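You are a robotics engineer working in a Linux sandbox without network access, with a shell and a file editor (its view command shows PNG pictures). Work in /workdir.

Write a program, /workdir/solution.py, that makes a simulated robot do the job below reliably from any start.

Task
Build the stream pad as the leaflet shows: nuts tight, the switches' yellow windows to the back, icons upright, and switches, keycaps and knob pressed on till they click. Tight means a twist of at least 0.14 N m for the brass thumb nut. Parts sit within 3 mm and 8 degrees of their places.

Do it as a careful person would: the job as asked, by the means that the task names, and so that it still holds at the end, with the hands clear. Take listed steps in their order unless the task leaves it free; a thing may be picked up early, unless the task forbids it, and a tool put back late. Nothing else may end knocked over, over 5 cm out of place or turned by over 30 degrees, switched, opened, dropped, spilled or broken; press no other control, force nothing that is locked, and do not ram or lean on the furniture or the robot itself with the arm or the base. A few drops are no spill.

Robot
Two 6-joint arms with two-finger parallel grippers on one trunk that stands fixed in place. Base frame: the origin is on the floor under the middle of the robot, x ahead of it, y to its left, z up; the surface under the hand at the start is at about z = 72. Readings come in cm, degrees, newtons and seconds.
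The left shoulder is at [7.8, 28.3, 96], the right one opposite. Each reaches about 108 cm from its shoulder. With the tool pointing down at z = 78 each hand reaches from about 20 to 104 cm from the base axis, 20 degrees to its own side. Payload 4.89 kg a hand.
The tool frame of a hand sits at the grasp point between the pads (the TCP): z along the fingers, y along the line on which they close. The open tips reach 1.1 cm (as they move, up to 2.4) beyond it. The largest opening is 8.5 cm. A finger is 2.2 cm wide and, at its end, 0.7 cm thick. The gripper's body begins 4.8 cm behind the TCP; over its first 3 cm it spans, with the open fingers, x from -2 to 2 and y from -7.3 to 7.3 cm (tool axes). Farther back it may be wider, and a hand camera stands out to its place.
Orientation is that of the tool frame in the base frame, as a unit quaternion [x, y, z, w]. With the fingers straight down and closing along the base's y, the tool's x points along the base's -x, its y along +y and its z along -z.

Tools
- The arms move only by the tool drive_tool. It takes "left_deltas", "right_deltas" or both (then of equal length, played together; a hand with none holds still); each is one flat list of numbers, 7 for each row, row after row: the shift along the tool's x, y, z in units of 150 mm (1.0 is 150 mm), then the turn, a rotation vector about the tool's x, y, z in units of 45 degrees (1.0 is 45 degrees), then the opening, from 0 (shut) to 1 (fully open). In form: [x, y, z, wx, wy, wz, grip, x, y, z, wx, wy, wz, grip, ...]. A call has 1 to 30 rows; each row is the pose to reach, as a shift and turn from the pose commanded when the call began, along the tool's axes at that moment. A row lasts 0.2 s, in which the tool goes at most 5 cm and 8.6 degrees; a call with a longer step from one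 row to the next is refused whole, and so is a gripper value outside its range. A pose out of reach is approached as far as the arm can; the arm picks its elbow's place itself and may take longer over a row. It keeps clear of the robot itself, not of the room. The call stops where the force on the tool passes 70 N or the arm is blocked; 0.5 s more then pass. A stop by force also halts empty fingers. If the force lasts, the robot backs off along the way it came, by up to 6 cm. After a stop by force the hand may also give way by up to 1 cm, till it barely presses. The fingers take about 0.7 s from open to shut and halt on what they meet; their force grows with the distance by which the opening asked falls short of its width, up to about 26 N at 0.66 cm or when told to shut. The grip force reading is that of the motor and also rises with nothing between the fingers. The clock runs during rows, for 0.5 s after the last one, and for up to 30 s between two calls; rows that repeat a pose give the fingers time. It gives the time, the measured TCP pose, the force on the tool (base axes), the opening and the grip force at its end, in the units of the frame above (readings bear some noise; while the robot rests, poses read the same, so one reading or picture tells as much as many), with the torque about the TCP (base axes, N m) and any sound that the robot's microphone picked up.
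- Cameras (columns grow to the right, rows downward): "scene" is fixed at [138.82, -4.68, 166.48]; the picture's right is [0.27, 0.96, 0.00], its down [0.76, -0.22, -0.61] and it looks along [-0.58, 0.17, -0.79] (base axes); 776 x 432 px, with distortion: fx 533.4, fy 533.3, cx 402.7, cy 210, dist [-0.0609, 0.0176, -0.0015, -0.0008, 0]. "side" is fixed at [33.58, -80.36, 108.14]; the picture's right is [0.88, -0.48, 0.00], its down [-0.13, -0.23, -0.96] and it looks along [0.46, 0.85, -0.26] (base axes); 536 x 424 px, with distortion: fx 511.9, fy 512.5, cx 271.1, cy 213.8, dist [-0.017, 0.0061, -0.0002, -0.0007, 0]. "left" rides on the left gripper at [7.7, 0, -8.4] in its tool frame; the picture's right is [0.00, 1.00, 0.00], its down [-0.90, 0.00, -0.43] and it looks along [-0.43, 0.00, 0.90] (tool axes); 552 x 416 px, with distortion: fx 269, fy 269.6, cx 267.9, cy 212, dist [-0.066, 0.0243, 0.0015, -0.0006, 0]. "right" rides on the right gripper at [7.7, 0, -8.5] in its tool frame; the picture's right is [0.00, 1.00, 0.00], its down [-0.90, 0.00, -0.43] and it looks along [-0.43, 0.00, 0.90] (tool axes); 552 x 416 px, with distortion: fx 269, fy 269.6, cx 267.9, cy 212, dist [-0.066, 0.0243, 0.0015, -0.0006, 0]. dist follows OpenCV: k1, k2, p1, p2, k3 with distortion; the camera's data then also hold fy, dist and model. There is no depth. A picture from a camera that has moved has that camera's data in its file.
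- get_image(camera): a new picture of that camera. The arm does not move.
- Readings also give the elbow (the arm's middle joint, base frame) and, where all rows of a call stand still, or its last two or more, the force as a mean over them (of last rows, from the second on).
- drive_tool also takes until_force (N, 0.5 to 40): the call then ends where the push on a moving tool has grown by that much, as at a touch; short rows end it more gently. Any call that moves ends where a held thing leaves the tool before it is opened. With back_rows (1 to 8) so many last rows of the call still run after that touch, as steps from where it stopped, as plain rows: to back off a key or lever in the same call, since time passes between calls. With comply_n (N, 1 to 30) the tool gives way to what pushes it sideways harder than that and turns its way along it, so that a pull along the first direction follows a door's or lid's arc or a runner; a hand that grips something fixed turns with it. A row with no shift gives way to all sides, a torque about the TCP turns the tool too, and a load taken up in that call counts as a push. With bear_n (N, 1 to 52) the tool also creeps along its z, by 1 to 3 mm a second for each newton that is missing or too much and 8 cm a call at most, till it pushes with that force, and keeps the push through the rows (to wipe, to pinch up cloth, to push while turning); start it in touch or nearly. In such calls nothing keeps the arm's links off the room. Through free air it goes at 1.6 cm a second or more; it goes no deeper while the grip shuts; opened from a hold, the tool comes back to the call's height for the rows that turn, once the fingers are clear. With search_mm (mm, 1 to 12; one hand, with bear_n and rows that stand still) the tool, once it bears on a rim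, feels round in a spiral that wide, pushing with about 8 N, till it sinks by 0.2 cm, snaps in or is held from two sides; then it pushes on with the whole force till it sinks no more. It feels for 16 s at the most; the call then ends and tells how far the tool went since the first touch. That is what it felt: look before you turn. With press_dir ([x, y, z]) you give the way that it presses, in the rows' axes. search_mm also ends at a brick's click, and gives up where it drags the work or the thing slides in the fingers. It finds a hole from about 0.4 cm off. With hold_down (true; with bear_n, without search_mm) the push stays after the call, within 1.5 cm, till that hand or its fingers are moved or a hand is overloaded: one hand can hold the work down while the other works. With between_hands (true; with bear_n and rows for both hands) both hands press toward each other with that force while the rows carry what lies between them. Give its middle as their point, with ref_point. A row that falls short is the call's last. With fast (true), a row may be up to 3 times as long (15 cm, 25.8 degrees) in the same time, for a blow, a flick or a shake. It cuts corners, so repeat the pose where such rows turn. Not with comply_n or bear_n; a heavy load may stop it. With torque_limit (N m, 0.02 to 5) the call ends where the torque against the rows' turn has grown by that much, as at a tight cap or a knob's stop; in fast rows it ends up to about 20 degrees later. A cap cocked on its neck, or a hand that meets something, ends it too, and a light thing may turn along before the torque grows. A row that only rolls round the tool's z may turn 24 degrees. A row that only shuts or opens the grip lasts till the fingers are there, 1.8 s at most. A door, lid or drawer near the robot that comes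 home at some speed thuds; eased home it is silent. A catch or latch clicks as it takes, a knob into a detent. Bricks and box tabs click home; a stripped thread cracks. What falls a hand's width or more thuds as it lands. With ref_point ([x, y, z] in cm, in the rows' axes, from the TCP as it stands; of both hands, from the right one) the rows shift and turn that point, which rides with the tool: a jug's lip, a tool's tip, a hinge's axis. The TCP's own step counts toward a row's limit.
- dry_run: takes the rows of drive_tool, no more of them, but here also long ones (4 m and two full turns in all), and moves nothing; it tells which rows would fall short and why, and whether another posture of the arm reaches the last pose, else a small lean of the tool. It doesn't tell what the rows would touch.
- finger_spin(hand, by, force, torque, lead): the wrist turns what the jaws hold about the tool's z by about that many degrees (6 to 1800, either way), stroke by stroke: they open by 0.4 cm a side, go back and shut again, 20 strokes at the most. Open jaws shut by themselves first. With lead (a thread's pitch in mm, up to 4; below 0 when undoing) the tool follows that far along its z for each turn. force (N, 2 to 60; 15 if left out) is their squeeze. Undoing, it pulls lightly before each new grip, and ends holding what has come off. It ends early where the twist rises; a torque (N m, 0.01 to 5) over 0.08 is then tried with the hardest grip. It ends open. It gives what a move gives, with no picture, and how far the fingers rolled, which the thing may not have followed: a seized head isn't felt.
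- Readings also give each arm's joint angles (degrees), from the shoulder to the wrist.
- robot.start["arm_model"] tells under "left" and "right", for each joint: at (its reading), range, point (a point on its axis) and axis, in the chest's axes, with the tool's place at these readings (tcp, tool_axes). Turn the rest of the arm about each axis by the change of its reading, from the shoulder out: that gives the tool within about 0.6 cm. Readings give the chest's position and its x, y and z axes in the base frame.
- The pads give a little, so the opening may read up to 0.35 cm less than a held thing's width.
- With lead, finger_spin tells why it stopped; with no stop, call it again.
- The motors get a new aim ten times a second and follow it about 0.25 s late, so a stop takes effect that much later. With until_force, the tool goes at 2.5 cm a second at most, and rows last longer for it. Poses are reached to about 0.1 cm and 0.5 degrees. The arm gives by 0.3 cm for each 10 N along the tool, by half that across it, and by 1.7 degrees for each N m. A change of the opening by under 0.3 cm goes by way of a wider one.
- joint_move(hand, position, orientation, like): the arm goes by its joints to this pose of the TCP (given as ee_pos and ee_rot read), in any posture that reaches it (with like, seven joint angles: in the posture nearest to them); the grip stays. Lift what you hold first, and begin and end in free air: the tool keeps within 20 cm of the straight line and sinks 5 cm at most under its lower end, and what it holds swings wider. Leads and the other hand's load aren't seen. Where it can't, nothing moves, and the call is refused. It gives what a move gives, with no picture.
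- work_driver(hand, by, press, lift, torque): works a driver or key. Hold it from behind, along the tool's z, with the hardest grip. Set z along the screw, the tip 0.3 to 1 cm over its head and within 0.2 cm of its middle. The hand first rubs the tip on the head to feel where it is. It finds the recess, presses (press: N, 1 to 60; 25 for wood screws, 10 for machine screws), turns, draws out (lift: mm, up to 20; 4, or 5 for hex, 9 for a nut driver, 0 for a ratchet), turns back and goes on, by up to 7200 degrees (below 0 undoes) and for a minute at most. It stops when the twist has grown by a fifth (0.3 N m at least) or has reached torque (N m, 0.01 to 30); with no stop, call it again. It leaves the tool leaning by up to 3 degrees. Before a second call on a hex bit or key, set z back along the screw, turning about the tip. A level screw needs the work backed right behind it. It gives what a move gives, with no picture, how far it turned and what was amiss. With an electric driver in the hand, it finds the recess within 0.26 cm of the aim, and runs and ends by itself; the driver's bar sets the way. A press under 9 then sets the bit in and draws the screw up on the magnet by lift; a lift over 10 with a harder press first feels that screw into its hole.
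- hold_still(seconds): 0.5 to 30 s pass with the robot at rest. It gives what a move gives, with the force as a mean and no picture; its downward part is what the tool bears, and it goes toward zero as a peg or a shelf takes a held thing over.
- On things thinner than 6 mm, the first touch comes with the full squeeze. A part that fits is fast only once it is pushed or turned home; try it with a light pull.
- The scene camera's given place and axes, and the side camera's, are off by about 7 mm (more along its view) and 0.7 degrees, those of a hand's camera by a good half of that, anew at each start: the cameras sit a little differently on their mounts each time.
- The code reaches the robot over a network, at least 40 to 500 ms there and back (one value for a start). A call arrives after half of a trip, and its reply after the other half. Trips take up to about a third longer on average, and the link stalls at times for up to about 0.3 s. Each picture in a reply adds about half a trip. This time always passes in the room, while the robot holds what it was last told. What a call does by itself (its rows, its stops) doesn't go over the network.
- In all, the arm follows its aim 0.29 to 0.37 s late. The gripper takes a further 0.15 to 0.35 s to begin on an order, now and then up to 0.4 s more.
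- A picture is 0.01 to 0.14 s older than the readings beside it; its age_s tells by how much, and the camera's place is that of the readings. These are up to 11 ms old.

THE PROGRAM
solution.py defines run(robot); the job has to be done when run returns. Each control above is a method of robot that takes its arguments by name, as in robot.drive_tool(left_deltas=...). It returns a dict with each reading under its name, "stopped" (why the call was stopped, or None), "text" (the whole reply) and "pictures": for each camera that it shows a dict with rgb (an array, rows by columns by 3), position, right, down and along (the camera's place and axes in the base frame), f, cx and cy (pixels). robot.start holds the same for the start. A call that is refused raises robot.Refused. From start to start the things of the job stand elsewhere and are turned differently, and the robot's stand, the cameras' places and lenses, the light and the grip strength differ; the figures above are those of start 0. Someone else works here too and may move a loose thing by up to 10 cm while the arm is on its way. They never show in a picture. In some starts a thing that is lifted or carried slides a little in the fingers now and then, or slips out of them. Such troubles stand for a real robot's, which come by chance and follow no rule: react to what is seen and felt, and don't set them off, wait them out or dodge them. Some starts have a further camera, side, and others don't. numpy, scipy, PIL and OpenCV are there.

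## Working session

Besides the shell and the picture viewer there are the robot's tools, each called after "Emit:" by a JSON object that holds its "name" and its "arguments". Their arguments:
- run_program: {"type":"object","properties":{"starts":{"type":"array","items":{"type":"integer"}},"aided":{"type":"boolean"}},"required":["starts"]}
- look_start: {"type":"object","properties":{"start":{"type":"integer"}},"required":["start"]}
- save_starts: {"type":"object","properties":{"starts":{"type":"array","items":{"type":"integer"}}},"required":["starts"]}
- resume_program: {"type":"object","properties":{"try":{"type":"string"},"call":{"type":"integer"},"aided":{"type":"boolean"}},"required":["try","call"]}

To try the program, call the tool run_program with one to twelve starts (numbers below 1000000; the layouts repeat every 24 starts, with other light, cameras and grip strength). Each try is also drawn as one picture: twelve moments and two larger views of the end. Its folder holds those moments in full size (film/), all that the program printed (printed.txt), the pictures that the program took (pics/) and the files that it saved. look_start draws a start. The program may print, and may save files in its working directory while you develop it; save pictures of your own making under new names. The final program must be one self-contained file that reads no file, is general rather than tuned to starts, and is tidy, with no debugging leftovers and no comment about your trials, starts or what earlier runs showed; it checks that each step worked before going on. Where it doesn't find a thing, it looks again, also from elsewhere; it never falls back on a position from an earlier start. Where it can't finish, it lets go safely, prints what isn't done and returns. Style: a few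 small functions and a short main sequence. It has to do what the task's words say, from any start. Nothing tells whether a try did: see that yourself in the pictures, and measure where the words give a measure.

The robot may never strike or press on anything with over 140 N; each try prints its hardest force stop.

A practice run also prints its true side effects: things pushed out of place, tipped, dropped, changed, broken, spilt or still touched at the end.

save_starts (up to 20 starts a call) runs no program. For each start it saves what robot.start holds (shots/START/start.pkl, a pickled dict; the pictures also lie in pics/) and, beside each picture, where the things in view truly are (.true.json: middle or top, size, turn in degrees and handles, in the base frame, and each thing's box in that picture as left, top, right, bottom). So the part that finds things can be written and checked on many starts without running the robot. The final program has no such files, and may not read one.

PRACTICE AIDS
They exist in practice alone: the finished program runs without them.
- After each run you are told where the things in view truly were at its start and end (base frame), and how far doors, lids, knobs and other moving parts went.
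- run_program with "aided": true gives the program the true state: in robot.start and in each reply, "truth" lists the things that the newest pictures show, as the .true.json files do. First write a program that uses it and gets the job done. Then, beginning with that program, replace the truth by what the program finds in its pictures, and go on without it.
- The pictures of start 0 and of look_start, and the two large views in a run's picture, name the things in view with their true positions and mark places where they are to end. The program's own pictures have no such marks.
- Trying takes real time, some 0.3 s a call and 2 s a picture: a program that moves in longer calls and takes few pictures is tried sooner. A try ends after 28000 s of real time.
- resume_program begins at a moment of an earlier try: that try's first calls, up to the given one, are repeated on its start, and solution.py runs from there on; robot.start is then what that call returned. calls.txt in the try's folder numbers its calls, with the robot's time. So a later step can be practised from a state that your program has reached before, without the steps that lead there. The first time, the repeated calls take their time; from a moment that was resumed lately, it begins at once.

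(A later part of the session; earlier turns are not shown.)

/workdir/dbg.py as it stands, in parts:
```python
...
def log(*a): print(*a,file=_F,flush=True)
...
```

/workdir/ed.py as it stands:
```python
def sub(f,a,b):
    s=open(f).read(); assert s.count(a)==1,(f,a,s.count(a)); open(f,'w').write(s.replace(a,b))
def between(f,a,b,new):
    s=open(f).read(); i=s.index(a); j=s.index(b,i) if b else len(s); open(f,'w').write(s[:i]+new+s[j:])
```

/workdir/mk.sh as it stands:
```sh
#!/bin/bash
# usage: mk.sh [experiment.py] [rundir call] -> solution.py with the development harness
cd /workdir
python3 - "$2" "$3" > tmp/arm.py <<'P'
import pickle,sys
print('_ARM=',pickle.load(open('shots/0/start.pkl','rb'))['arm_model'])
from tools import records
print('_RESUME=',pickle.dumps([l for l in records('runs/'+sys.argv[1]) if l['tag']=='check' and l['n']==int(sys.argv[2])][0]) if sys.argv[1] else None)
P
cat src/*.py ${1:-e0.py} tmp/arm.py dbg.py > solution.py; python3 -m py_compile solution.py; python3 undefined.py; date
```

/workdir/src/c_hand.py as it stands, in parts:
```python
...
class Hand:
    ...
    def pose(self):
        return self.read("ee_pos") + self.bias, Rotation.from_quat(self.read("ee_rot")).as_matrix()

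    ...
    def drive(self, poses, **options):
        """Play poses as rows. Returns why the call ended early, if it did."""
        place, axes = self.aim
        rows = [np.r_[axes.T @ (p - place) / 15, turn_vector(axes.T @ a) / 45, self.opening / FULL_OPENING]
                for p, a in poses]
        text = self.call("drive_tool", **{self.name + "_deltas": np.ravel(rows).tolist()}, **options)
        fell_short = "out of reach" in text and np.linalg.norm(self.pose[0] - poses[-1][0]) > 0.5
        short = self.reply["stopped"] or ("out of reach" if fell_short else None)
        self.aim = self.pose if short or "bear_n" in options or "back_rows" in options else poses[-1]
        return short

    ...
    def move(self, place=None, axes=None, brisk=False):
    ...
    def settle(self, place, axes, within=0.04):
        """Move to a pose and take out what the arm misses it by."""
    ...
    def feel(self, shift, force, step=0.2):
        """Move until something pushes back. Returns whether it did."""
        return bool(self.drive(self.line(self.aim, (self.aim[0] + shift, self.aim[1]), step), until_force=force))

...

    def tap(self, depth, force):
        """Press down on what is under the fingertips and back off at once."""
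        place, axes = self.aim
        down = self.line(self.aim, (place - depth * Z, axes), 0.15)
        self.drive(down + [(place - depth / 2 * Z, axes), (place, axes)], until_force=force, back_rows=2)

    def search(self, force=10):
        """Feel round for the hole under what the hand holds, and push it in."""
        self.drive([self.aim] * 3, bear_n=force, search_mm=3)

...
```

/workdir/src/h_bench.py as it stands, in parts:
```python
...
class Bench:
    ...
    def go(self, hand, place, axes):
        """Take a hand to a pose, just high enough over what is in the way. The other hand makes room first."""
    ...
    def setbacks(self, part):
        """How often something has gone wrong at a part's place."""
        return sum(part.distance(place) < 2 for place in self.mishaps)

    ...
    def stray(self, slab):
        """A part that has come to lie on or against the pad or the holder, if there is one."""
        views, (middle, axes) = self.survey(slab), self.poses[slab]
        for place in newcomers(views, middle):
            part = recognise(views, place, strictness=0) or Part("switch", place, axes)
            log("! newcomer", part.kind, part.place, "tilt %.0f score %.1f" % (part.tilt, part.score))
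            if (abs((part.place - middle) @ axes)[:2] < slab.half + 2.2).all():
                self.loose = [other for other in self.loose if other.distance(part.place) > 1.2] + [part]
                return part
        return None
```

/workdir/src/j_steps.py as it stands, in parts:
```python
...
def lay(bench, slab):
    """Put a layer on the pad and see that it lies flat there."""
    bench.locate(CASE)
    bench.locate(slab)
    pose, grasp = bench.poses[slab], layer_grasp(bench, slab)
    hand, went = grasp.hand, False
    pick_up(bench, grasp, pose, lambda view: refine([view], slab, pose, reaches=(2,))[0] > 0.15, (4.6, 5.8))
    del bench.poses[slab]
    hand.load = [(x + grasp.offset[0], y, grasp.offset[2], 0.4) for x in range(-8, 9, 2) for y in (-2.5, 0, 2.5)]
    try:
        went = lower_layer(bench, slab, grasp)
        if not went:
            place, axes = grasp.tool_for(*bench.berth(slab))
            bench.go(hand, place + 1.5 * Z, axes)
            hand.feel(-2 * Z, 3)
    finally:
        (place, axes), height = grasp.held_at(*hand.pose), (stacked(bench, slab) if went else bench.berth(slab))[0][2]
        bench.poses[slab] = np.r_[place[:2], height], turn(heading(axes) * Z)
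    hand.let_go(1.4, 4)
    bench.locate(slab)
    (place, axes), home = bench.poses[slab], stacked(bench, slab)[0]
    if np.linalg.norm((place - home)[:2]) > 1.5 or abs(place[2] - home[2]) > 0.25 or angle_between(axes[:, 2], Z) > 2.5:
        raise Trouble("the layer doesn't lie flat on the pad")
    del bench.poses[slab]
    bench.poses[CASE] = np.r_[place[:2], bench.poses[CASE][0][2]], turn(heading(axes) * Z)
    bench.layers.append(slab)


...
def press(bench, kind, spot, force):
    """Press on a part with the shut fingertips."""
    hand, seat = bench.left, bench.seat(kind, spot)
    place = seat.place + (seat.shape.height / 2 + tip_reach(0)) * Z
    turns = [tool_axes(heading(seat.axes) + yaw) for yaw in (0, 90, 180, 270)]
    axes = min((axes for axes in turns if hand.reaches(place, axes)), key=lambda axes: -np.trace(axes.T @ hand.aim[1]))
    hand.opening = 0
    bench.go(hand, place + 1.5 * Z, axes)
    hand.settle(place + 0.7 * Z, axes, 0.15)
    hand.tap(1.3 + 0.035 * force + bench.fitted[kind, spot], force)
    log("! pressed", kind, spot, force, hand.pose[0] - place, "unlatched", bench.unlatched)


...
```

```bash
cd /workdir && grep -a -B22 -A4 'TROUBLE the left hand refused' runs/023_start2/log.txt | cut -c1-330
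```

```text
! pressed switch (-1.2, 1.2) 8 [-0.03 -0.03  1.49] unlatched 2
751   l t1437  [75.02  5.   80.32] F [0.8 0.3 0.8] w 0.0 
752   l t1438  [75.02  5.   79.5 ] F [0.6 0.7 0.3] w 0.0 
753 ! l t1442 {'until_force': 15, 'back_rows': 2} [75.03  5.05 79.48] F [ 0.6  0.3 -0.1] w 0.0 
! pressed switch (-1.2, 3.6) 15 [0.05 0.05 0.67] unlatched 2
754   l t1443  [75.03  5.06 80.86] F [ 0.3  0.7 -0.1] w 0.0 
755   l t1444  [77.19  0.17 80.87] F [-0.5 -0.1  0.2] w 0.0 
756   l t1446  [77.17  0.13 80.2 ] F [1.  0.5 0.1] w 0.0 
757   l t1447  [77.17  0.07 79.39] F [-0.5  0.1 -0.6] w 0.0 
758 ! l t1451 {'until_force': 15, 'back_rows': 2} [77.1   0.1  80.33] F [ 0.  -0.1  0.1] w 0.0  a touch in row 13; it went on from row 14
! pressed switch (1.2, -1.2) 15 [-0.03  0.01  1.67] unlatched 2
759   l t1452  [77.24  2.41 80.29] F [ 0.3 -0.3  0.5] w 0.0 
760   l t1453  [77.27  2.5  79.43] F [ 0.5 -0.9  0.2] w 0.0 
761 ! l t1457 {'until_force': 15, 'back_rows': 2} [77.25  2.52 80.43] F [ 0.4 -0.1  0.4] w 0.0  a touch in row 12; it went on from row 14
! pressed switch (1.2, 1.2) 15 [-0.    0.04  1.77] unlatched 2
762   l t1458  [77.64  4.97 80.08] F [0.6 0.1 0.5] w 0.0 
763   l t1459  [77.66  4.97 79.1 ] F [-0.2  0.8  0.4] w 0.0 
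764   l t1460  [77.32  4.89 79.43] F [ 0.1 -0.9 -0.3] w 0.0 
765 ! l t1464 {'until_force': 15, 'back_rows': 2} [77.41  4.9  80.83] F [-0.9 -0.5 -1. ] w 0.0  a touch in row 11; it went on from row 14
! pressed switch (1.2, 3.6) 15 [0.03 0.02 2.17] unlatched 2
766   l t1465  [63.07 -6.74 78.58] F [ 0.  -1.   0.3] w 0.0 
767   l t1466  [63.11 -6.77 75.9 ] F [0.8 0.1 0.9] w 0.0 
! TROUBLE the left hand refused a move: row 1 steps farther than a row can; nothing moved [63.15 -6.75 75.86]
768 ! l t1468  [63.88 -6.27 77.69] F [-0.1  0.1  0.1] w 8.48  left hand out of reach, approached as far as the arm can: row 1 (row 1: the arm can't take that pose from this posture; short by 0
! TROUBLE left hand: out of reach [63.92 -6.25 77.65]
769   l t1470  [75.83 -0.05 82.99] F [ 0.4  0.9 -0.1] w 8.48 
770 pic left
```

```bash
cd /workdir && python3 - <<'E'
from ed import *
f='src/c_hand.py'
sub(f,' or "back_rows" in options','')
between(f,'    def tap(self','    def search(self','')
f='src/j_steps.py'
sub(f,'''    hand.tap(1.3 + 0.035 * force + bench.fitted[kind, spot], force)
    log("! pressed", kind, spot, force, hand.pose[0] - place, "unlatched", bench.unlatched)
''','''    hand.feel(-(1.1 + 0.035 * force + bench.fitted[kind, spot]) * Z, force, 0.15)
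    log("! pressed", kind, spot, force, hand.pose[0] - place, "unlatched", bench.unlatched)
    hand.move(place + 1.8 * Z)
''')
sub(f,'bench.go(hand, place + 1.5 * Z, axes)\n    hand.settle(place + 0.7','bench.go(hand, place + 1.8 * Z, axes)\n    hand.settle(place + 0.7')
f='src/h_bench.py'
sub(f,'< slab.half + 2.2).all():','< slab.half + 2.2).all() and self.setbacks(part) < 4:')
E
cat > e25.py <<'E'
_DROP=(.1,.08); _CAP=4500
E
cat inject.py >> e25.py; ./mk.sh e25.py
```

```text
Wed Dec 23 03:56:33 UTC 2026
```

Emit:
{"name": "run_program", "arguments": {"starts": [13,14,15,16,17,18,19,20,21,22,23,24], "aided": true}}

```text
start 13: the program ran to its end; ended at 2561 s after 1611 calls; force stops 0; side effects: sp knob is still touched; picture: runs/024_start13/film.png
truly, at the start (base frame, cm): pad circuit board middle [71.7, 39.5, 74.8], turned -90.0 degrees; plate foam middle [80.7, 39.5, 74.1], turned -90.0 degrees; switch plate middle [89.7, 39.5, 74.0], turned -90.0 degrees; brass thumb nut middle [66.4, 21.5, 73.6], turned 6.0 degrees; brass thumb nut middle [103.2, 12.8, 72.7], turned -25.0 degrees; hot swap switch middle [65.2, -0.7, 73.7], turned -61.0 degrees; hot swap switch middle [61.8, -2.8, 72.8], turned 62.0 degrees; hot swap switch middle [69.5, -25.1, 73.7], turned 110.0 degrees; hot swap switch middle [83.2, -9.1, 73.7], turned 93.0 degrees; hot swap switch middle [61.0, 6.1, 72.8], turned 124.0 degrees; hot swap switch middle [97.6, -30.0, 72.7], turned 11.0 degrees; hot swap switch middle [65.6, 3.7, 73.7], turned -140.0 degrees; red icon keycap middle [85.4, 21.1, 73.4], turned 96.0 degrees; orange icon keycap middle [99.4, 1.8, 72.5], turned -172.0 degrees; yellow icon keycap middle [93.7, -20.7, 73.4], turned 134.0 degrees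; green icon keycap middle [102.9, -30.7, 72.5], turned 4.0 degrees
truly, at the end (base frame, cm): pad circuit board middle [76.0, 11.3, 75.4], turned -88.0 degrees; plate foam middle [76.0, 11.3, 74.8], turned -88.0 degrees; switch plate middle [76.0, 11.4, 75.1], turned -88.0 degrees; brass thumb nut middle [76.2, 4.3, 75.8], turned 10.0 degrees; brass thumb nut middle [75.8, 18.3, 75.8], turned -26.0 degrees; hot swap switch middle [77.2, 12.6, 75.5], turned -88.0 degrees; hot swap switch middle [77.3, 10.2, 75.5], turned -88.0 degrees; hot swap switch middle [74.9, 7.7, 75.5], turned -88.0 degrees; hot swap switch middle [74.8, 12.5, 75.5], turned -88.0 degrees; hot swap switch middle [77.1, 15.0, 75.5], turned -89.0 degrees; hot swap switch middle [74.7, 14.9, 75.5], turned -88.0 degrees; hot swap switch middle [74.9, 10.1, 75.5], turned -88.0 degrees; red icon keycap middle [77.1, 15.0, 76.3], turned -88.0 degrees; orange icon keycap middle [77.2, 12.6, 76.3], turned -88.0 degrees; yellow icon keycap middle [77.3, 10.2, 76.3], turned -88.0 degrees; green icon keycap middle [74.7, 14.9, 76.3], turned -88.0 degrees
TimeoutError: wall cap

start 14: the program ran to its end; ended at 306 s after 216 calls; force stops 0; side effects: none; picture: runs/024_start14/film.png
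truly, at the start (base frame, cm): pad circuit board middle [71.7, 39.5, 74.8], turned -90.0 degrees; plate foam middle [80.7, 39.5, 74.1], turned -90.0 degrees; switch plate middle [89.7, 39.5, 74.0], turned -90.0 degrees; brass thumb nut middle [58.3, 3.4, 72.7], turned -92.0 degrees; brass thumb nut middle [68.3, 12.9, 73.6], turned -35.0 degrees; hot swap switch middle [91.3, 21.8, 73.7], turned 71.0 degrees; hot swap switch middle [94.7, 6.7, 73.7], turned -58.0 degrees; hot swap switch middle [81.7, 0.0, 73.7], turned 133.0 degrees; hot swap switch middle [70.0, -13.3, 73.7], turned 176.0 degrees; hot swap switch middle [67.7, -16.5, 73.7], turned 163.0 degrees; hot swap switch middle [85.1, 7.2, 73.7], turned 84.0 degrees; hot swap switch middle [76.1, -25.2, 73.7], turned -55.0 degrees; red icon keycap middle [75.9, -28.9, 72.5], turned -56.0 degrees; orange icon keycap middle [60.9, 15.1, 72.5], turned 14.0 degrees; yellow icon keycap middle [88.9, -8.8, 73.4], turned 50.0 degrees; green icon keycap middle [81.6, -8.3, 73.4], turned -169.0 degrees
truly, at the end (base frame, cm): pad circuit board middle [72.3, 39.4, 74.8], turned -91.0 degrees; plate foam middle [80.7, 39.5, 74.1], turned -90.0 degrees; switch plate middle [89.7, 39.5, 74.0], turned -90.0 degrees; brass thumb nut middle [58.3, 3.4, 72.7], turned -92.0 degrees; brass thumb nut middle [68.3, 12.9, 73.6], turned -35.0 degrees; hot swap switch middle [91.3, 21.8, 73.7], turned 71.0 degrees; hot swap switch middle [94.7, 6.7, 73.7], turned -58.0 degrees; hot swap switch middle [81.7, 0.0, 73.7], turned 133.0 degrees; hot swap switch middle [70.0, -13.3, 73.7], turned 176.0 degrees; hot swap switch middle [67.7, -16.5, 73.7], turned 163.0 degrees; hot swap switch middle [85.1, 7.2, 73.7], turned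 84.0 degrees; hot swap switch middle [76.1, -25.2, 73.7], turned -55.0 degrees; red icon keycap middle [75.9, -28.9, 72.5], turned -56.0 degrees; orange icon keycap middle [60.9, 15.1, 72.5], turned 14.0 degrees; yellow icon keycap middle [88.9, -8.8, 73.4], turned 50.0 degrees; green icon keycap middle [81.6, -8.3, 73.4], turned -169.0 degrees
<run_path>.Failure: the grip missed

start 15: the program ran to its end; ended at 2360 s after 1355 calls; force stops 0; side effects: none; picture: runs/024_start15/film.png
truly, at the start (base frame, cm): pad circuit board middle [76.7, 44.5, 74.8], turned -90.0 degrees; plate foam middle [85.7, 44.5, 74.1], turned -90.0 degrees; switch plate middle [94.7, 44.5, 74.0], turned -90.0 degrees; brass thumb nut middle [69.8, 25.9, 73.6], turned 5.0 degrees; brass thumb nut middle [71.0, 46.6, 73.6], turned 137.0 degrees; hot swap switch middle [92.3, 24.4, 73.7], turned 68.0 degrees; hot swap switch middle [71.1, 7.9, 73.7], turned 103.0 degrees; hot swap switch middle [75.8, 5.1, 73.7], turned -70.0 degrees; hot swap switch middle [98.8, -23.1, 72.8], turned 130.0 degrees; hot swap switch middle [89.5, -24.5, 72.8], turned 84.0 degrees; hot swap switch middle [92.3, -0.7, 73.7], turned 12.0 degrees; hot swap switch middle [85.1, -13.7, 73.7], turned -117.0 degrees; red icon keycap middle [65.4, 10.9, 72.5], turned -131.0 degrees; orange icon keycap middle [65.5, 16.1, 72.5], turned -55.0 degrees; yellow icon keycap middle [81.7, -16.9, 73.4], turned -96.0 degrees; green icon keycap middle [68.7, -0.1, 72.9], turned -100.0 degrees
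truly, at the end (base frame, cm): pad circuit board middle [81.1, 16.5, 75.4], turned -90.0 degrees; plate foam middle [81.1, 16.5, 74.8], turned -90.0 degrees; switch plate middle [81.1, 16.5, 75.1], turned -89.0 degrees; brass thumb nut middle [81.1, 23.5, 75.8], turned -33.0 degrees; brass thumb nut middle [81.1, 9.5, 75.8], turned 82.0 degrees; hot swap switch middle [79.9, 17.7, 75.5], turned -90.0 degrees; hot swap switch middle [79.9, 20.1, 75.5], turned -90.0 degrees; hot swap switch middle [82.3, 17.7, 75.5], turned -90.0 degrees; hot swap switch middle [80.0, 15.3, 75.5], turned -89.0 degrees; hot swap switch middle [82.4, 15.3, 75.5], turned -90.0 degrees; hot swap switch middle [82.3, 20.1, 75.5], turned -90.0 degrees; hot swap switch middle [80.0, 12.9, 75.5], turned -89.0 degrees; red icon keycap middle [82.3, 20.1, 76.3], turned -90.0 degrees; orange icon keycap middle [82.3, 17.7, 76.3], turned -90.0 degrees; yellow icon keycap middle [82.4, 15.3, 76.3], turned -90.0 degrees; green icon keycap middle [79.9, 20.1, 76.3], turned -89.0 degrees

start 16: the program ran to its end; ended at 616 s after 375 calls; force stops 0; side effects: none; picture: runs/024_start16/film.png
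truly, at the start (base frame, cm): pad circuit board middle [71.7, 29.5, 74.8], turned -90.0 degrees; plate foam middle [80.7, 29.5, 74.1], turned -90.0 degrees; switch plate middle [89.7, 29.5, 74.0], turned -90.0 degrees; brass thumb nut middle [59.4, -1.6, 72.7], turned 11.0 degrees; brass thumb nut middle [88.3, 12.7, 73.6], turned -48.0 degrees; hot swap switch middle [76.4, -30.7, 73.7], turned 47.0 degrees; hot swap switch middle [66.5, -15.5, 73.7], turned 102.0 degrees; hot swap switch middle [87.8, -39.9, 72.8], turned -123.0 degrees; hot swap switch middle [62.1, -18.2, 72.8], turned 107.0 degrees; hot swap switch middle [83.5, -10.4, 73.7], turned -161.0 degrees; hot swap switch middle [92.1, -7.7, 73.7], turned 42.0 degrees; hot swap switch middle [79.8, -12.6, 73.7], turned 125.0 degrees; red icon keycap middle [68.1, 4.6, 73.4], turned -77.0 degrees; orange icon keycap middle [96.0, -35.5, 73.4], turned 173.0 degrees; yellow icon keycap middle [97.3, 1.1, 73.0], turned -91.0 degrees; green icon keycap middle [93.4, -30.9, 73.4], turned -16.0 degrees
truly, at the end (base frame, cm): pad circuit board middle [76.4, 2.7, 76.5], turned -92.0 degrees; plate foam middle [80.7, 29.5, 74.1], turned -90.0 degrees; switch plate middle [89.7, 29.5, 74.0], turned -90.0 degrees; brass thumb nut middle [59.4, -1.6, 72.7], turned 11.0 degrees; brass thumb nut middle [88.3, 12.7, 73.6], turned -48.0 degrees; hot swap switch middle [76.4, -30.7, 73.7], turned 47.0 degrees; hot swap switch middle [66.5, -15.5, 73.7], turned 102.0 degrees; hot swap switch middle [87.8, -39.9, 72.8], turned -123.0 degrees; hot swap switch middle [62.1, -18.2, 72.8], turned 107.0 degrees; hot swap switch middle [83.5, -10.4, 73.7], turned -161.0 degrees; hot swap switch middle [92.1, -7.7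, 73.7], turned 42.0 degrees; hot swap switch middle [79.8, -12.6, 73.7], turned 125.0 degrees; red icon keycap middle [68.1, 4.6, 73.4], turned -77.0 degrees; orange icon keycap middle [96.0, -35.5, 73.4], turned 173.0 degrees; yellow icon keycap middle [97.3, 1.1, 73.0], turned -90.0 degrees; green icon keycap middle [93.4, -30.9, 73.4], turned -16.0 degrees
<run_path>.Failure: a piece of the pad isn't to be seen

start 17: the program ran to its end; ended at 1684 s after 900 calls; force stops 0; side effects: none; picture: runs/024_start17/film.png
truly, at the start (base frame, cm): pad circuit board middle [71.7, 29.5, 74.8], turned -90.0 degrees; plate foam middle [80.7, 29.5, 74.1], turned -90.0 degrees; switch plate middle [89.7, 29.5, 74.0], turned -90.0 degrees; brass thumb nut middle [89.7, 9.3, 73.6], turned -99.0 degrees; brass thumb nut middle [66.3, 32.7, 73.6], turned 66.0 degrees; hot swap switch middle [74.3, -31.5, 73.7], turned -60.0 degrees; hot swap switch middle [70.3, -5.5, 73.7], turned 114.0 degrees; hot swap switch middle [96.3, -21.9, 73.7], turned -164.0 degrees; hot swap switch middle [98.9, -25.1, 72.8], turned 65.0 degrees; hot swap switch middle [77.6, -28.1, 73.7], turned 140.0 degrees; hot swap switch middle [84.0, -2.4, 73.7], turned 130.0 degrees; hot swap switch middle [88.8, -0.9, 73.7], turned 94.0 degrees; red icon keycap middle [94.4, -25.5, 73.4], turned 123.0 degrees; orange icon keycap middle [85.4, 5.9, 73.4], turned -9.0 degrees; yellow icon keycap middle [60.4, -23.4, 72.5], turned 82.0 degrees; green icon keycap middle [60.6, -1.1, 72.5], turned 93.0 degrees
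truly, at the end (base frame, cm): pad circuit board middle [76.0, 1.8, 75.4], turned -90.0 degrees; plate foam middle [76.0, 1.8, 74.8], turned -90.0 degrees; switch plate middle [76.0, 1.8, 75.1], turned -90.0 degrees; brass thumb nut middle [76.0, 8.8, 75.8], turned -118.0 degrees; brass thumb nut middle [76.0, -5.2, 75.8], turned -44.0 degrees; hot swap switch middle [77.2, 5.4, 75.5], turned -92.0 degrees; hot swap switch middle [74.8, 0.6, 75.5], turned -92.0 degrees; hot swap switch middle [74.8, -1.8, 75.5], turned -91.0 degrees; hot swap switch middle [74.8, 3.0, 75.5], turned -91.0 degrees; hot swap switch middle [77.2, 3.0, 75.5], turned -91.0 degrees; hot swap switch middle [77.2, 0.6, 75.5], turned -91.0 degrees; hot swap switch middle [74.8, 5.4, 75.5], turned -91.0 degrees; red icon keycap middle [77.2, 5.4, 76.3], turned -91.0 degrees; orange icon keycap middle [77.2, 3.0, 76.3], turned -91.0 degrees; yellow icon keycap middle [77.2, 0.6, 76.3], turned -91.0 degrees; green icon keycap middle [74.8, 5.4, 76.3], turned -91.0 degrees

start 18: the program ran to its end; ended at 1908 s after 966 calls; force stops 0; side effects: none; picture: runs/024_start18/film.png
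truly, at the start (base frame, cm): pad circuit board middle [71.7, 29.5, 74.8], turned -90.0 degrees; plate foam middle [80.7, 29.5, 74.1], turned -90.0 degrees; switch plate middle [89.7, 29.5, 74.0], turned -90.0 degrees; brass thumb nut middle [65.4, 8.1, 73.6], turned -146.0 degrees; brass thumb nut middle [80.7, 14.7, 73.6], turned 28.0 degrees; hot swap switch middle [71.3, -16.0, 73.7], turned -161.0 degrees; hot swap switch middle [85.8, -4.2, 73.7], turned -104.0 degrees; hot swap switch middle [82.6, -16.0, 73.7], turned -14.0 degrees; hot swap switch middle [67.7, -15.9, 73.7], turned -101.0 degrees; hot swap switch middle [94.7, -0.1, 73.7], turned 155.0 degrees; hot swap switch middle [91.9, -38.5, 72.8], turned -173.0 degrees; hot swap switch middle [95.2, -13.1, 73.7], turned -2.0 degrees; red icon keycap middle [70.1, 2.1, 73.4], turned 22.0 degrees; orange icon keycap middle [67.2, -20.5, 73.4], turned -67.0 degrees; yellow icon keycap middle [67.6, -5.7, 73.4], turned 31.0 degrees; green icon keycap middle [76.6, -11.3, 73.4], turned -116.0 degrees
truly, at the end (base frame, cm): pad circuit board middle [76.2, 1.4, 75.4], turned -89.0 degrees; plate foam middle [76.2, 1.4, 74.8], turned -89.0 degrees; switch plate middle [76.2, 1.6, 75.1], turned -89.0 degrees; brass thumb nut middle [76.1, 8.5, 75.8], turned -177.0 degrees; brass thumb nut middle [76.4, -5.5, 75.8], turned -8.0 degrees; hot swap switch middle [75.1, 0.3, 75.5], turned -89.0 degrees; hot swap switch middle [77.5, 0.4, 75.5], turned -88.0 degrees; hot swap switch middle [77.4, 5.2, 75.5], turned -88.0 degrees; hot swap switch middle [75.0, 5.1, 75.5], turned -89.0 degrees; hot swap switch middle [75.0, 2.7, 75.5], turned -89.0 degrees; hot swap switch middle [77.4, 2.8, 75.5], turned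 -89.0 degrees; red icon keycap middle [77.4, 5.2, 76.3], turned -89.0 degrees; orange icon keycap middle [77.4, 2.8, 76.3], turned -88.0 degrees; yellow icon keycap middle [77.5, 0.4, 76.3], turned -89.0 degrees; green icon keycap middle [75.0, 5.1, 76.3], turned -88.0 degrees; blue icon keycap middle [75.0, 2.7, 76.3], turned -89.0 degrees

start 19: the program ran to its end; ended at 2222 s after 1201 calls; force stops 0; side effects: none; picture: runs/024_start19/film.png
truly, at the start (base frame, cm): pad circuit board middle [66.7, 24.5, 74.8], turned -90.0 degrees; plate foam middle [75.7, 24.5, 74.1], turned -90.0 degrees; switch plate middle [84.7, 24.5, 74.0], turned -90.0 degrees; brass thumb nut middle [93.0, 13.6, 73.0], turned -84.0 degrees; brass thumb nut middle [64.5, 3.8, 73.6], turned 139.0 degrees; hot swap switch middle [86.6, 2.4, 73.7], turned 105.0 degrees; hot swap switch middle [64.5, -38.9, 73.7], turned -173.0 degrees; hot swap switch middle [91.0, -28.3, 73.7], turned 48.0 degrees; hot swap switch middle [80.8, -14.7, 73.7], turned 117.0 degrees; hot swap switch middle [58.3, -25.6, 72.8], turned 5.0 degrees; hot swap switch middle [75.3, -44.0, 72.8], turned 135.0 degrees; hot swap switch middle [57.7, -20.5, 72.8], turned 96.0 degrees; red icon keycap middle [64.5, -24.6, 73.4], turned -48.0 degrees; orange icon keycap middle [100.1, -41.6, 72.5], turned -12.0 degrees; yellow icon keycap middle [89.7, -32.5, 73.4], turned 10.0 degrees; green icon keycap middle [85.4, -16.9, 73.4], turned 87.0 degrees
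truly, at the end (base frame, cm): pad circuit board middle [71.1, -2.9, 75.4], turned -90.0 degrees; plate foam middle [71.1, -2.9, 74.8], turned -90.0 degrees; switch plate middle [71.0, -2.9, 75.1], turned -90.0 degrees; brass thumb nut middle [71.0, -9.9, 75.8], turned 86.0 degrees; brass thumb nut middle [71.0, 4.1, 75.8], turned 114.0 degrees; hot swap switch middle [69.8, -4.1, 75.6], turned -90.0 degrees; hot swap switch middle [79.7, 11.5, 73.7], turned -90.0 degrees; hot swap switch middle [69.8, -6.5, 75.5], turned -90.0 degrees; hot swap switch middle [72.3, -1.7, 75.4], turned -90.0 degrees; hot swap switch middle [69.8, -1.7, 75.5], turned -90.0 degrees; hot swap switch middle [72.2, -4.1, 75.5], turned -90.0 degrees; hot swap switch middle [72.3, 0.7, 75.6], turned -90.0 degrees; red icon keycap middle [72.3, 0.7, 76.5], turned -90.0 degrees; orange icon keycap middle [72.3, -1.7, 76.3], turned -90.0 degrees; yellow icon keycap middle [72.2, -4.1, 76.3], turned -90.0 degrees; green icon keycap middle [82.5, 2.5, 73.4], turned -91.0 degrees
<run_path>.Failure: the fingers met something on the way down

start 20: the program ran to its end; ended at 2041 s after 1282 calls; force stops 0; side effects: none; picture: runs/024_start20/film.png
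truly, at the start (base frame, cm): pad circuit board middle [66.7, 34.5, 74.8], turned -90.0 degrees; plate foam middle [75.7, 34.5, 74.1], turned -90.0 degrees; switch plate middle [84.7, 34.5, 74.0], turned -90.0 degrees; brass thumb nut middle [56.5, 16.0, 72.7], turned -49.0 degrees; brass thumb nut middle [56.9, 26.5, 72.7], turned -121.0 degrees; hot swap switch middle [90.3, -34.5, 72.8], turned -22.0 degrees; hot swap switch middle [63.0, -24.5, 73.7], turned -9.0 degrees; hot swap switch middle [80.8, 3.4, 73.7], turned 35.0 degrees; hot swap switch middle [90.2, -8.1, 73.7], turned 159.0 degrees; hot swap switch middle [94.0, -12.4, 72.7], turned -34.0 degrees; hot swap switch middle [92.6, -19.5, 72.8], turned -178.0 degrees; hot swap switch middle [66.0, -17.1, 73.7], turned 130.0 degrees; red icon keycap middle [67.5, -28.4, 73.4], turned 94.0 degrees; orange icon keycap middle [81.6, -32.7, 72.8], turned 97.0 degrees; yellow icon keycap middle [62.2, 8.3, 73.4], turned -20.0 degrees; green icon keycap middle [89.6, 7.2, 73.4], turned 123.0 degrees
truly, at the end (base frame, cm): pad circuit board middle [71.1, 6.5, 75.4], turned -90.0 degrees; plate foam middle [71.2, 6.5, 74.8], turned -90.0 degrees; switch plate middle [71.1, 6.5, 75.1], turned -90.0 degrees; brass thumb nut middle [71.2, -0.5, 75.8], turned -110.0 degrees; brass thumb nut middle [71.1, 13.5, 75.8], turned -170.0 degrees; hot swap switch middle [72.3, 5.4, 75.5], turned -90.0 degrees; hot swap switch middle [69.9, 10.1, 75.5], turned -90.0 degrees; hot swap switch middle [72.3, 7.8, 75.5], turned -90.0 degrees; hot swap switch middle [72.3, 10.2, 75.5], turned -89.0 degrees; hot swap switch middle [70.0, 2.9, 75.5], turned -90.0 degrees; hot swap switch middle [69.9, 7.7, 75.5], turned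 -90.0 degrees; hot swap switch middle [69.9, 5.3, 75.5], turned -90.0 degrees; red icon keycap middle [72.3, 10.2, 76.3], turned -89.0 degrees; orange icon keycap middle [72.3, 7.8, 76.3], turned -90.0 degrees; yellow icon keycap middle [72.3, 5.4, 76.3], turned -91.0 degrees; green icon keycap middle [69.9, 10.1, 76.3], turned -91.0 degrees

start 21: the program ran to its end; ended at 2012 s after 1269 calls; force stops 0; side effects: none; picture: runs/024_start21/film.png
truly, at the start (base frame, cm): pad circuit board middle [71.7, 29.5, 74.8], turned -90.0 degrees; plate foam middle [80.7, 29.5, 74.1], turned -90.0 degrees; switch plate middle [89.7, 29.5, 74.0], turned -90.0 degrees; brass thumb nut middle [69.0, -9.6, 73.6], turned 178.0 degrees; brass thumb nut middle [71.2, 14.8, 73.6], turned -113.0 degrees; hot swap switch middle [92.6, -31.8, 73.7], turned -2.0 degrees; hot swap switch middle [87.9, -18.1, 73.7], turned -44.0 degrees; hot swap switch middle [67.9, -26.3, 73.7], turned -61.0 degrees; hot swap switch middle [98.9, -22.8, 72.8], turned 78.0 degrees; hot swap switch middle [66.7, -5.0, 73.7], turned 158.0 degrees; hot swap switch middle [84.0, 1.7, 73.7], turned 1.0 degrees; hot swap switch middle [91.5, -14.6, 73.7], turned -151.0 degrees; red icon keycap middle [69.9, 5.1, 73.4], turned -73.0 degrees; orange icon keycap middle [99.6, -32.7, 72.5], turned 16.0 degrees; yellow icon keycap middle [58.0, -7.3, 72.5], turned -3.0 degrees; green icon keycap middle [102.8, -12.5, 72.5], turned -51.0 degrees
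truly, at the end (base frame, cm): pad circuit board middle [76.1, 1.6, 75.4], turned -89.0 degrees; plate foam middle [76.1, 1.6, 74.8], turned -89.0 degrees; switch plate middle [76.2, 1.6, 75.1], turned -89.0 degrees; brass thumb nut middle [76.2, -5.4, 75.8], turned -170.0 degrees; brass thumb nut middle [76.1, 8.6, 75.8], turned -148.0 degrees; hot swap switch middle [74.9, 2.8, 75.5], turned -90.0 degrees; hot swap switch middle [75.0, 0.4, 75.5], turned -89.0 degrees; hot swap switch middle [77.4, 0.5, 75.5], turned -89.0 degrees; hot swap switch middle [74.9, 5.2, 75.5], turned -89.0 degrees; hot swap switch middle [75.0, -2.0, 75.5], turned -89.0 degrees; hot swap switch middle [77.3, 5.3, 75.5], turned -89.0 degrees; hot swap switch middle [77.3, 2.9, 75.5], turned -89.0 degrees; red icon keycap middle [77.3, 5.3, 76.3], turned -89.0 degrees; orange icon keycap middle [77.3, 2.9, 76.3], turned -89.0 degrees; yellow icon keycap middle [77.4, 0.5, 76.3], turned -89.0 degrees; green icon keycap middle [74.9, 5.2, 76.3], turned -89.0 degrees

start 22: the program ran to its end; ended at 465 s after 344 calls; force stops 0; side effects: none; picture: runs/024_start22/film.png
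truly, at the start (base frame, cm): pad circuit board middle [71.7, 29.5, 74.8], turned -90.0 degrees; plate foam middle [80.7, 29.5, 74.1], turned -90.0 degrees; switch plate middle [89.7, 29.5, 74.0], turned -90.0 degrees; brass thumb nut middle [63.8, 18.0, 72.9], turned -99.0 degrees; brass thumb nut middle [67.6, -12.9, 73.6], turned 93.0 degrees; hot swap switch middle [71.1, -22.5, 73.7], turned 136.0 degrees; hot swap switch middle [60.9, -17.5, 72.8], turned 67.0 degrees; hot swap switch middle [77.4, -13.7, 73.7], turned 147.0 degrees; hot swap switch middle [71.5, -38.4, 72.7], turned 9.0 degrees; hot swap switch middle [66.0, -28.5, 73.7], turned -43.0 degrees; hot swap switch middle [90.0, -39.5, 72.8], turned -33.0 degrees; hot swap switch middle [90.0, 3.9, 73.7], turned -20.0 degrees; red icon keycap middle [78.9, -39.5, 72.5], turned 133.0 degrees; orange icon keycap middle [96.5, -2.1, 73.4], turned -65.0 degrees; yellow icon keycap middle [69.3, 1.8, 73.4], turned -4.0 degrees; green icon keycap middle [82.5, 2.9, 73.4], turned 105.0 degrees
truly, at the end (base frame, cm): pad circuit board middle [76.2, 1.4, 75.4], turned -90.0 degrees; plate foam middle [76.1, 1.4, 74.8], turned -90.0 degrees; switch plate middle [81.2, 10.1, 74.0], turned -71.0 degrees; brass thumb nut middle [63.8, 18.0, 72.9], turned -100.0 degrees; brass thumb nut middle [67.6, -12.9, 73.6], turned 93.0 degrees; hot swap switch middle [71.1, -22.5, 73.7], turned 136.0 degrees; hot swap switch middle [60.9, -17.5, 72.8], turned 67.0 degrees; hot swap switch middle [77.4, -13.7, 73.7], turned 147.0 degrees; hot swap switch middle [71.5, -38.4, 72.7], turned 9.0 degrees; hot swap switch middle [66.0, -28.5, 73.7], turned -43.0 degrees; hot swap switch middle [90.0, -39.5, 72.8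], turned -33.0 degrees; hot swap switch middle [90.0, 3.9, 73.7], turned -19.0 degrees; red icon keycap middle [78.9, -39.5, 72.5], turned 133.0 degrees; orange icon keycap middle [96.5, -2.1, 73.4], turned -65.0 degrees; yellow icon keycap middle [69.3, 1.8, 73.4], turned -4.0 degrees; green icon keycap middle [80.7, 2.7, 73.4], turned 93.0 degrees
solution.py:591: RuntimeWarning: invalid value encountered in divide
  strips = 3 * strips / strips.mean(2, keepdims=True)
<run_path>.Failure: the grip missed

start 23: the program ran to its end; ended at 1814 s after 1160 calls; force stops 0; side effects: none; picture: runs/024_start23/film.png
truly, at the start (base frame, cm): pad circuit board middle [71.7, 29.5, 74.8], turned -90.0 degrees; plate foam middle [80.7, 29.5, 74.1], turned -90.0 degrees; switch plate middle [89.7, 29.5, 74.0], turned -90.0 degrees; brass thumb nut middle [68.5, 12.7, 73.6], turned 35.0 degrees; brass thumb nut middle [66.1, 26.2, 73.6], turned -178.0 degrees; hot swap switch middle [70.5, 3.2, 73.7], turned 7.0 degrees; hot swap switch middle [99.0, 3.0, 72.8], turned 15.0 degrees; hot swap switch middle [96.1, -2.2, 73.7], turned -177.0 degrees; hot swap switch middle [72.7, -24.6, 73.7], turned 37.0 degrees; hot swap switch middle [99.0, -25.3, 72.8], turned 158.0 degrees; hot swap switch middle [85.2, -4.2, 73.7], turned -44.0 degrees; hot swap switch middle [70.8, -36.2, 73.7], turned -116.0 degrees; red icon keycap middle [59.8, 3.1, 72.5], turned -164.0 degrees; orange icon keycap middle [65.8, 1.1, 73.4], turned 133.0 degrees; yellow icon keycap middle [87.6, -8.3, 73.4], turned -135.0 degrees; green icon keycap middle [66.0, -12.7, 73.4], turned 55.0 degrees
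truly, at the end (base frame, cm): pad circuit board middle [76.0, 1.5, 75.4], turned -91.0 degrees; plate foam middle [76.0, 1.6, 74.8], turned -91.0 degrees; switch plate middle [76.0, 1.5, 75.1], turned -91.0 degrees; brass thumb nut middle [75.9, -5.5, 75.8], turned -29.0 degrees; brass thumb nut middle [76.2, 8.5, 75.8], turned 133.0 degrees; hot swap switch middle [77.3, 5.0, 75.5], turned -91.0 degrees; hot swap switch middle [74.9, 5.1, 75.5], turned -91.0 degrees; hot swap switch middle [77.2, 2.6, 75.5], turned -90.0 degrees; hot swap switch middle [74.8, 0.3, 75.5], turned -92.0 degrees; hot swap switch middle [74.7, -2.1, 75.5], turned -91.0 degrees; hot swap switch middle [77.2, 0.2, 75.5], turned -91.0 degrees; hot swap switch middle [74.8, 2.7, 75.5], turned -93.0 degrees; red icon keycap middle [77.3, 5.0, 76.3], turned -92.0 degrees; orange icon keycap middle [77.2, 2.6, 76.3], turned -91.0 degrees; yellow icon keycap middle [77.2, 0.2, 76.3], turned -91.0 degrees; green icon keycap middle [74.9, 5.1, 76.3], turned -91.0 degrees

start 24: the program ran to its end; ended at 2789 s after 1603 calls; force stops 0; side effects: none; picture: runs/024_start24/film.png
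truly, at the start (base frame, cm): pad circuit board middle [71.7, 29.5, 74.8], turned -90.0 degrees; plate foam middle [80.7, 29.5, 74.1], turned -90.0 degrees; switch plate middle [89.7, 29.5, 74.0], turned -90.0 degrees; brass thumb nut middle [96.5, 13.2, 73.6], turned 162.0 degrees; brass thumb nut middle [89.1, 18.5, 73.6], turned 162.0 degrees; hot swap switch middle [88.7, -38.3, 72.8], turned 12.0 degrees; hot swap switch middle [94.2, -30.5, 73.7], turned -167.0 degrees; hot swap switch middle [80.5, -24.8, 73.7], turned 144.0 degrees; hot swap switch middle [93.0, -10.4, 73.7], turned 143.0 degrees; hot swap switch middle [63.6, -28.3, 72.8], turned 163.0 degrees; hot swap switch middle [94.4, 2.8, 73.7], turned 178.0 degrees; hot swap switch middle [98.9, -19.0, 72.8], turned -23.0 degrees; red icon keycap middle [71.1, -34.2, 73.4], turned 67.0 degrees; orange icon keycap middle [102.2, 10.9, 72.5], turned 179.0 degrees; yellow icon keycap middle [66.8, 6.3, 73.4], turned 79.0 degrees; green icon keycap middle [79.2, -17.9, 73.4], turned 143.0 degrees
truly, at the end (base frame, cm): pad circuit board middle [76.2, 1.6, 75.4], turned -90.0 degrees; plate foam middle [76.1, 1.5, 74.8], turned -90.0 degrees; switch plate middle [76.2, 1.5, 75.1], turned -90.0 degrees; brass thumb nut middle [76.2, 8.5, 75.8], turned 100.0 degrees; brass thumb nut middle [76.2, -5.5, 75.8], turned 93.0 degrees; hot swap switch middle [75.0, 0.3, 75.5], turned -90.0 degrees; hot swap switch middle [75.0, 2.7, 75.5], turned -90.0 degrees; hot swap switch middle [75.0, 5.1, 75.5], turned -91.0 degrees; hot swap switch middle [77.4, 0.3, 75.5], turned -90.0 degrees; hot swap switch middle [77.4, 5.1, 75.5], turned -90.0 degrees; hot swap switch middle [75.0, -2.1, 75.5], turned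 -90.0 degrees; hot swap switch middle [77.4, 2.7, 75.5], turned -90.0 degrees; red icon keycap middle [77.4, 5.1, 76.3], turned -90.0 degrees; orange icon keycap middle [77.4, 2.7, 76.3], turned -90.0 degrees; yellow icon keycap middle [77.4, 0.3, 76.3], turned -90.0 degrees; green icon keycap middle [75.0, 5.1, 76.3], turned -90.0 degrees
```

```bash
cd /workdir && cat > rep.sh <<'E'
#!/bin/bash
# rep.sh prefix : troubles per run
for d in runs/$1_start*; do echo "== $d $(grep -a '! wall' $d/log.txt)"; grep -a '=====\|TROUBLE\|DROPPED\|pop\|Failure:\|Error' $d/log.txt | awk '/=====/{job=$3 $4 $5; next} {sub(/^! /,""); gsub(/  +/," "); print "  " job ": " substr($0,1,'${2:-105}')}' | grep -v 'TROUBLE deliberate'; done
E
chmod +x rep.sh; ./rep.sh 024
```

```text
== runs/024_start13 ! wall 4506 cpu 224
  nut: DROPPED nut [-4.55 4.49 0. ]
  switch(1.2,-1.2): DROPPED switch [0.74 7.97 0. ]
  switch(1.2,3.6): DROPPED switch [-3.09 -5.81 0. ]
  switch(1.2,3.6): TROUBLE it has been moved [ 74.28 -11.18 77.67]
  switch(-1.2,-1.2): TROUBLE it slid in the fingers [78.62 -3.49 78.93]
  switch(-1.2,-1.2): TROUBLE it slid in the fingers [78.93 -3.4 78.94]
  switch(-1.2,-3.6): TROUBLE it slid in the fingers [78.94 -3.55 78.94]
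  switch(-1.2,-3.6): TROUBLE it slid in the fingers [78.93 -3.59 78.9 ]
  switch(-1.2,-3.6): TROUBLE it slid in the fingers [78.84 -3.5 78.98]
  switch(-1.2,-3.6): TROUBLE it slid in the fingers [78.77 -3.58 78.85]
  green(-1.2,3.6): DROPPED green [ 4.83 -6.16 0. ]
  knob(1.2,-3.6):  if _time.time()-_T0>_CAP: raise TimeoutError('wall cap')
  knob(1.2,-3.6): TimeoutError: wall cap
== runs/024_start14 ! wall 562 cpu 19
  : TROUBLE it has been moved [71.53 44.21 77.29]
  : TROUBLE the grip missed [71.65 44.1 78.45]
  : TROUBLE the grip missed [72.17 44.16 78.48]
  : TROUBLE the grip missed [72.02 44.11 78.42]
  : TROUBLE the grip missed [72.25 44.01 78.68]
  : TROUBLE the grip missed [72.34 43.96 78.34]
  : TROUBLE the grip missed [72.42 44.2 78.29]
  : TROUBLE the grip missed [72.29 43.88 78.39]
  : <run_path>.Failure: the grip missed
== runs/024_start15 ! wall 3643 cpu 125
  switch(1.2,-1.2): DROPPED switch [-1.22 -2.83 0. ]
  switch(-1.2,-1.2): TROUBLE it slid in the fingers [92.66 16.53 78.85]
  green(-1.2,3.6): TROUBLE it slipped out of the fingers [68.48 -0.1 81.81]
  green(-1.2,3.6): DROPPED green [ 0.84 -7.57 0. ]
  blue(-1.2,1.2): TROUBLE it slipped out of the fingers [ 73.05 -17.1 82.67]
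  blue(-1.2,1.2): TROUBLE the grip missed [75.19 -7.65 78.99]
  blue(-1.2,1.2): TROUBLE the grip missed [75.47 -7.53 78.93]
== runs/024_start16 ! wall 1001 cpu 25
  : TROUBLE it slipped out of the fingers [75.92 1.73 80.91]
  : TROUBLE the layer doesn't lie flat on the pad [77.46 3.69 84.28]
  : TROUBLE a piece of the pad isn't to be seen [91.41 3.79 82.71]
  : TROUBLE a piece of the pad isn't to be seen [88.46 -1.97 82.77]
  : TROUBLE a piece of the pad isn't to be seen [91.41 5.37 82.76]
  : TROUBLE a piece of the pad isn't to be seen [91.29 5.22 82.73]
  : TROUBLE a piece of the pad isn't to be seen [88.32 -2.03 82.71]
  : TROUBLE a piece of the pad isn't to be seen [88.38 -1.93 82.78]
  : <run_path>.Failure: a piece of the pad isn't to be seen
== runs/024_start17 ! wall 2700 cpu 49
  green(-1.2,3.6): DROPPED green [2.21 1.42 0. ]
== runs/024_start18 ! wall 2950 cpu 61
  switch(-1.2,3.6): TROUBLE it slid in the fingers [75.54 16.41 79.1 ]
  purple(-1.2,-1.2): DROPPED purple [2.21 1.42 0. ]
== runs/024_start19 ! wall 3667 cpu 129
  switch(1.2,3.6): DROPPED switch [-1.33 -6.6 0. ]
  switch(-1.2,3.6): DROPPED switch [-3.19 0.4 0. ]
  green(-1.2,3.6): DROPPED green [4.55 9.22 0. ]
  blue(-1.2,1.2): DROPPED blue [3.14 3.45 0. ]
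  blue(-1.2,1.2): 1017 ! l t1915 [69.93 -2.06 79.17] F [-0.1 0. 0.2] w 1.91 heard: pop
  blue(-1.2,1.2): TROUBLE a switch popped out [72.07 -2.56 83.01]
  blue(-1.2,1.2): 1039 ! l t1947 [69.92 -2.07 79.01] F [-2.1 -3.1 6. ] w 1.53 heard: pop, snap
  blue(-1.2,1.2): 1040 ! l t1948 [69.88 -2.05 81.39] F [ 0.2 0.1 -0.2] w 1.53 heard: pop
  blue(-1.2,1.2): 1059 ! l t1979 [69.96 0.15 78.64] F [1.3 1.7 4.5] w 2.02 heard: pop
  blue(-1.2,1.2): 1060 ! l t1980 [69.82 -0.02 81.01] F [-0.2 -0.4 -0.3] w 1.54 heard: pop
  blue(-1.2,1.2): 1080 ! l t2011 [69.85 0.33 80.33] F [-0.7 -0.4 -0.7] w 1.45 heard: pop
  blue(-1.2,1.2): TROUBLE a part on the pad doesn't click [69.86 -6.97 80.37]
  blue(-1.2,1.2): TROUBLE the grip missed [69.74 0.81 80.63]
  blue(-1.2,1.2): TROUBLE the grip missed [70.23 0.59 80.63]
  blue(-1.2,1.2): TROUBLE no way to grip the switch [71.86 -2.21 82.99]
  blue(-1.2,1.2): TROUBLE the grip missed [69.87 0.79 79.72]
  blue(-1.2,1.2): 1198 ! l t2219 {'until_force': 4} [70.3 0.78 78.29] F [-1. -0.8 0.3] w 2.0 STOP heard: pop
  blue(-1.2,1.2): TROUBLE the fingers met something on the way down [70.12 0.74 80.3 ]
  blue(-1.2,1.2): <run_path>.Failure: the fingers met something on the way down
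== runs/024_start20 ! wall 3205 cpu 127
  switch(1.2,1.2): DROPPED switch [-4.71 -4.15 0. ]
  switch(-1.2,3.6): TROUBLE it has been moved [ 63.03 -24.46 77.79]
  switch(-1.2,3.6): DROPPED switch [1.48 0.13 0. ]
  switch(-1.2,1.2): TROUBLE it has been moved [ 72.09 -10.12 77.67]
  switch(-1.2,1.2): TROUBLE it has been moved [71.7 -9.78 77.09]
  blue(-1.2,1.2): TROUBLE the grip missed [78.56 14.48 78.98]
  blue(-1.2,1.2): TROUBLE the grip missed [ 81.6 -33.52 77.85]
  blue(-1.2,1.2): TROUBLE the grip missed [ 81.61 -33.46 77.93]
  blue(-1.2,1.2): TROUBLE the grip missed [ 81.58 -33.19 78.27]
  blue(-1.2,1.2): TROUBLE the grip missed [ 81.58 -33.88 78.11]
== runs/024_start21 ! wall 3285 cpu 123
  : TROUBLE it slipped out of the fingers [77.53 4.47 79.87]
  switch(-1.2,3.6): TROUBLE it slipped out of the fingers [ 83.07 -15.64 79.38]
  switch(-1.2,-3.6): TROUBLE it slipped out of the fingers [71.04 -3.43 80.75]
  green(-1.2,3.6): TROUBLE it slipped out of the fingers [ 77.42 -13.42 78.69]
  blue(-1.2,1.2): DROPPED blue [-1.17 -7.41 0. ]
== runs/024_start22 ! wall 848 cpu 21
  : DROPPED layer 0.40
  : DROPPED layer 0.33
  : TROUBLE the grip missed [81.35 10.44 79.09]
  : TROUBLE the grip missed [81.06 10.38 79.66]
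  : TROUBLE the grip missed [81.05 10.41 78.99]
  : TROUBLE the grip missed [81. 10.54 79.1 ]
  : TROUBLE the grip missed [81.36 8.57 79.65]
  : TROUBLE the grip missed [81.22 14.34 78.62]
  : TROUBLE the grip missed [81.7 10.31 78.72]
  : <run_path>.Failure: the grip missed
== runs/024_start23 ! wall 3190 cpu 95
  switch(-1.2,3.6): DROPPED switch [-0.59 -0.84 0. ]
  switch(-1.2,3.6): TROUBLE left hand: stopped in row 1 (left hand): the held thing left the tool; the commanded pose is now 
  switch(-1.2,3.6): DROPPED switch [ 3.1 -10.06 0. ]
  green(-1.2,3.6): DROPPED green [-5.42 1.36 0. ]
  knob(1.2,-3.6): TROUBLE the knob won't go in [ 75.69 -13.45 79.45]
== runs/024_start24 ! wall 4254 cpu 187
  switch(1.2,1.2): TROUBLE it slipped out of the fingers [87.34 2.04 78.11]
  switch(1.2,1.2): TROUBLE it slipped out of the fingers [ 74.23 -14.87 79.42]
  switch(1.2,1.2): TROUBLE right hand: stopped in row 1 (right hand): the held thing left the tool; the commanded pose is no
  switch(1.2,1.2): DROPPED switch [2.81 5.55 0. ]
  switch(1.2,1.2): TROUBLE it slipped out of the fingers [77.41 2.91 80.79]
  switch(1.2,1.2): TROUBLE it slipped out of the fingers [73.86 17.86 78.01]
  yellow(1.2,-1.2): DROPPED yellow [ 1.92 -2.78 0. ]
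  red(1.2,3.6): TROUBLE the grip missed [ 70.89 -34.06 78.91]
  purple(-1.2,-1.2): DROPPED purple [2.55 6.62 0. ]
  pink(-1.2,-3.6): TROUBLE it slipped out of the fingers [74.97 -1.84 82.97]
  pink(-1.2,-3.6): TROUBLE the grip missed [84.89 7.83 78.79]
```

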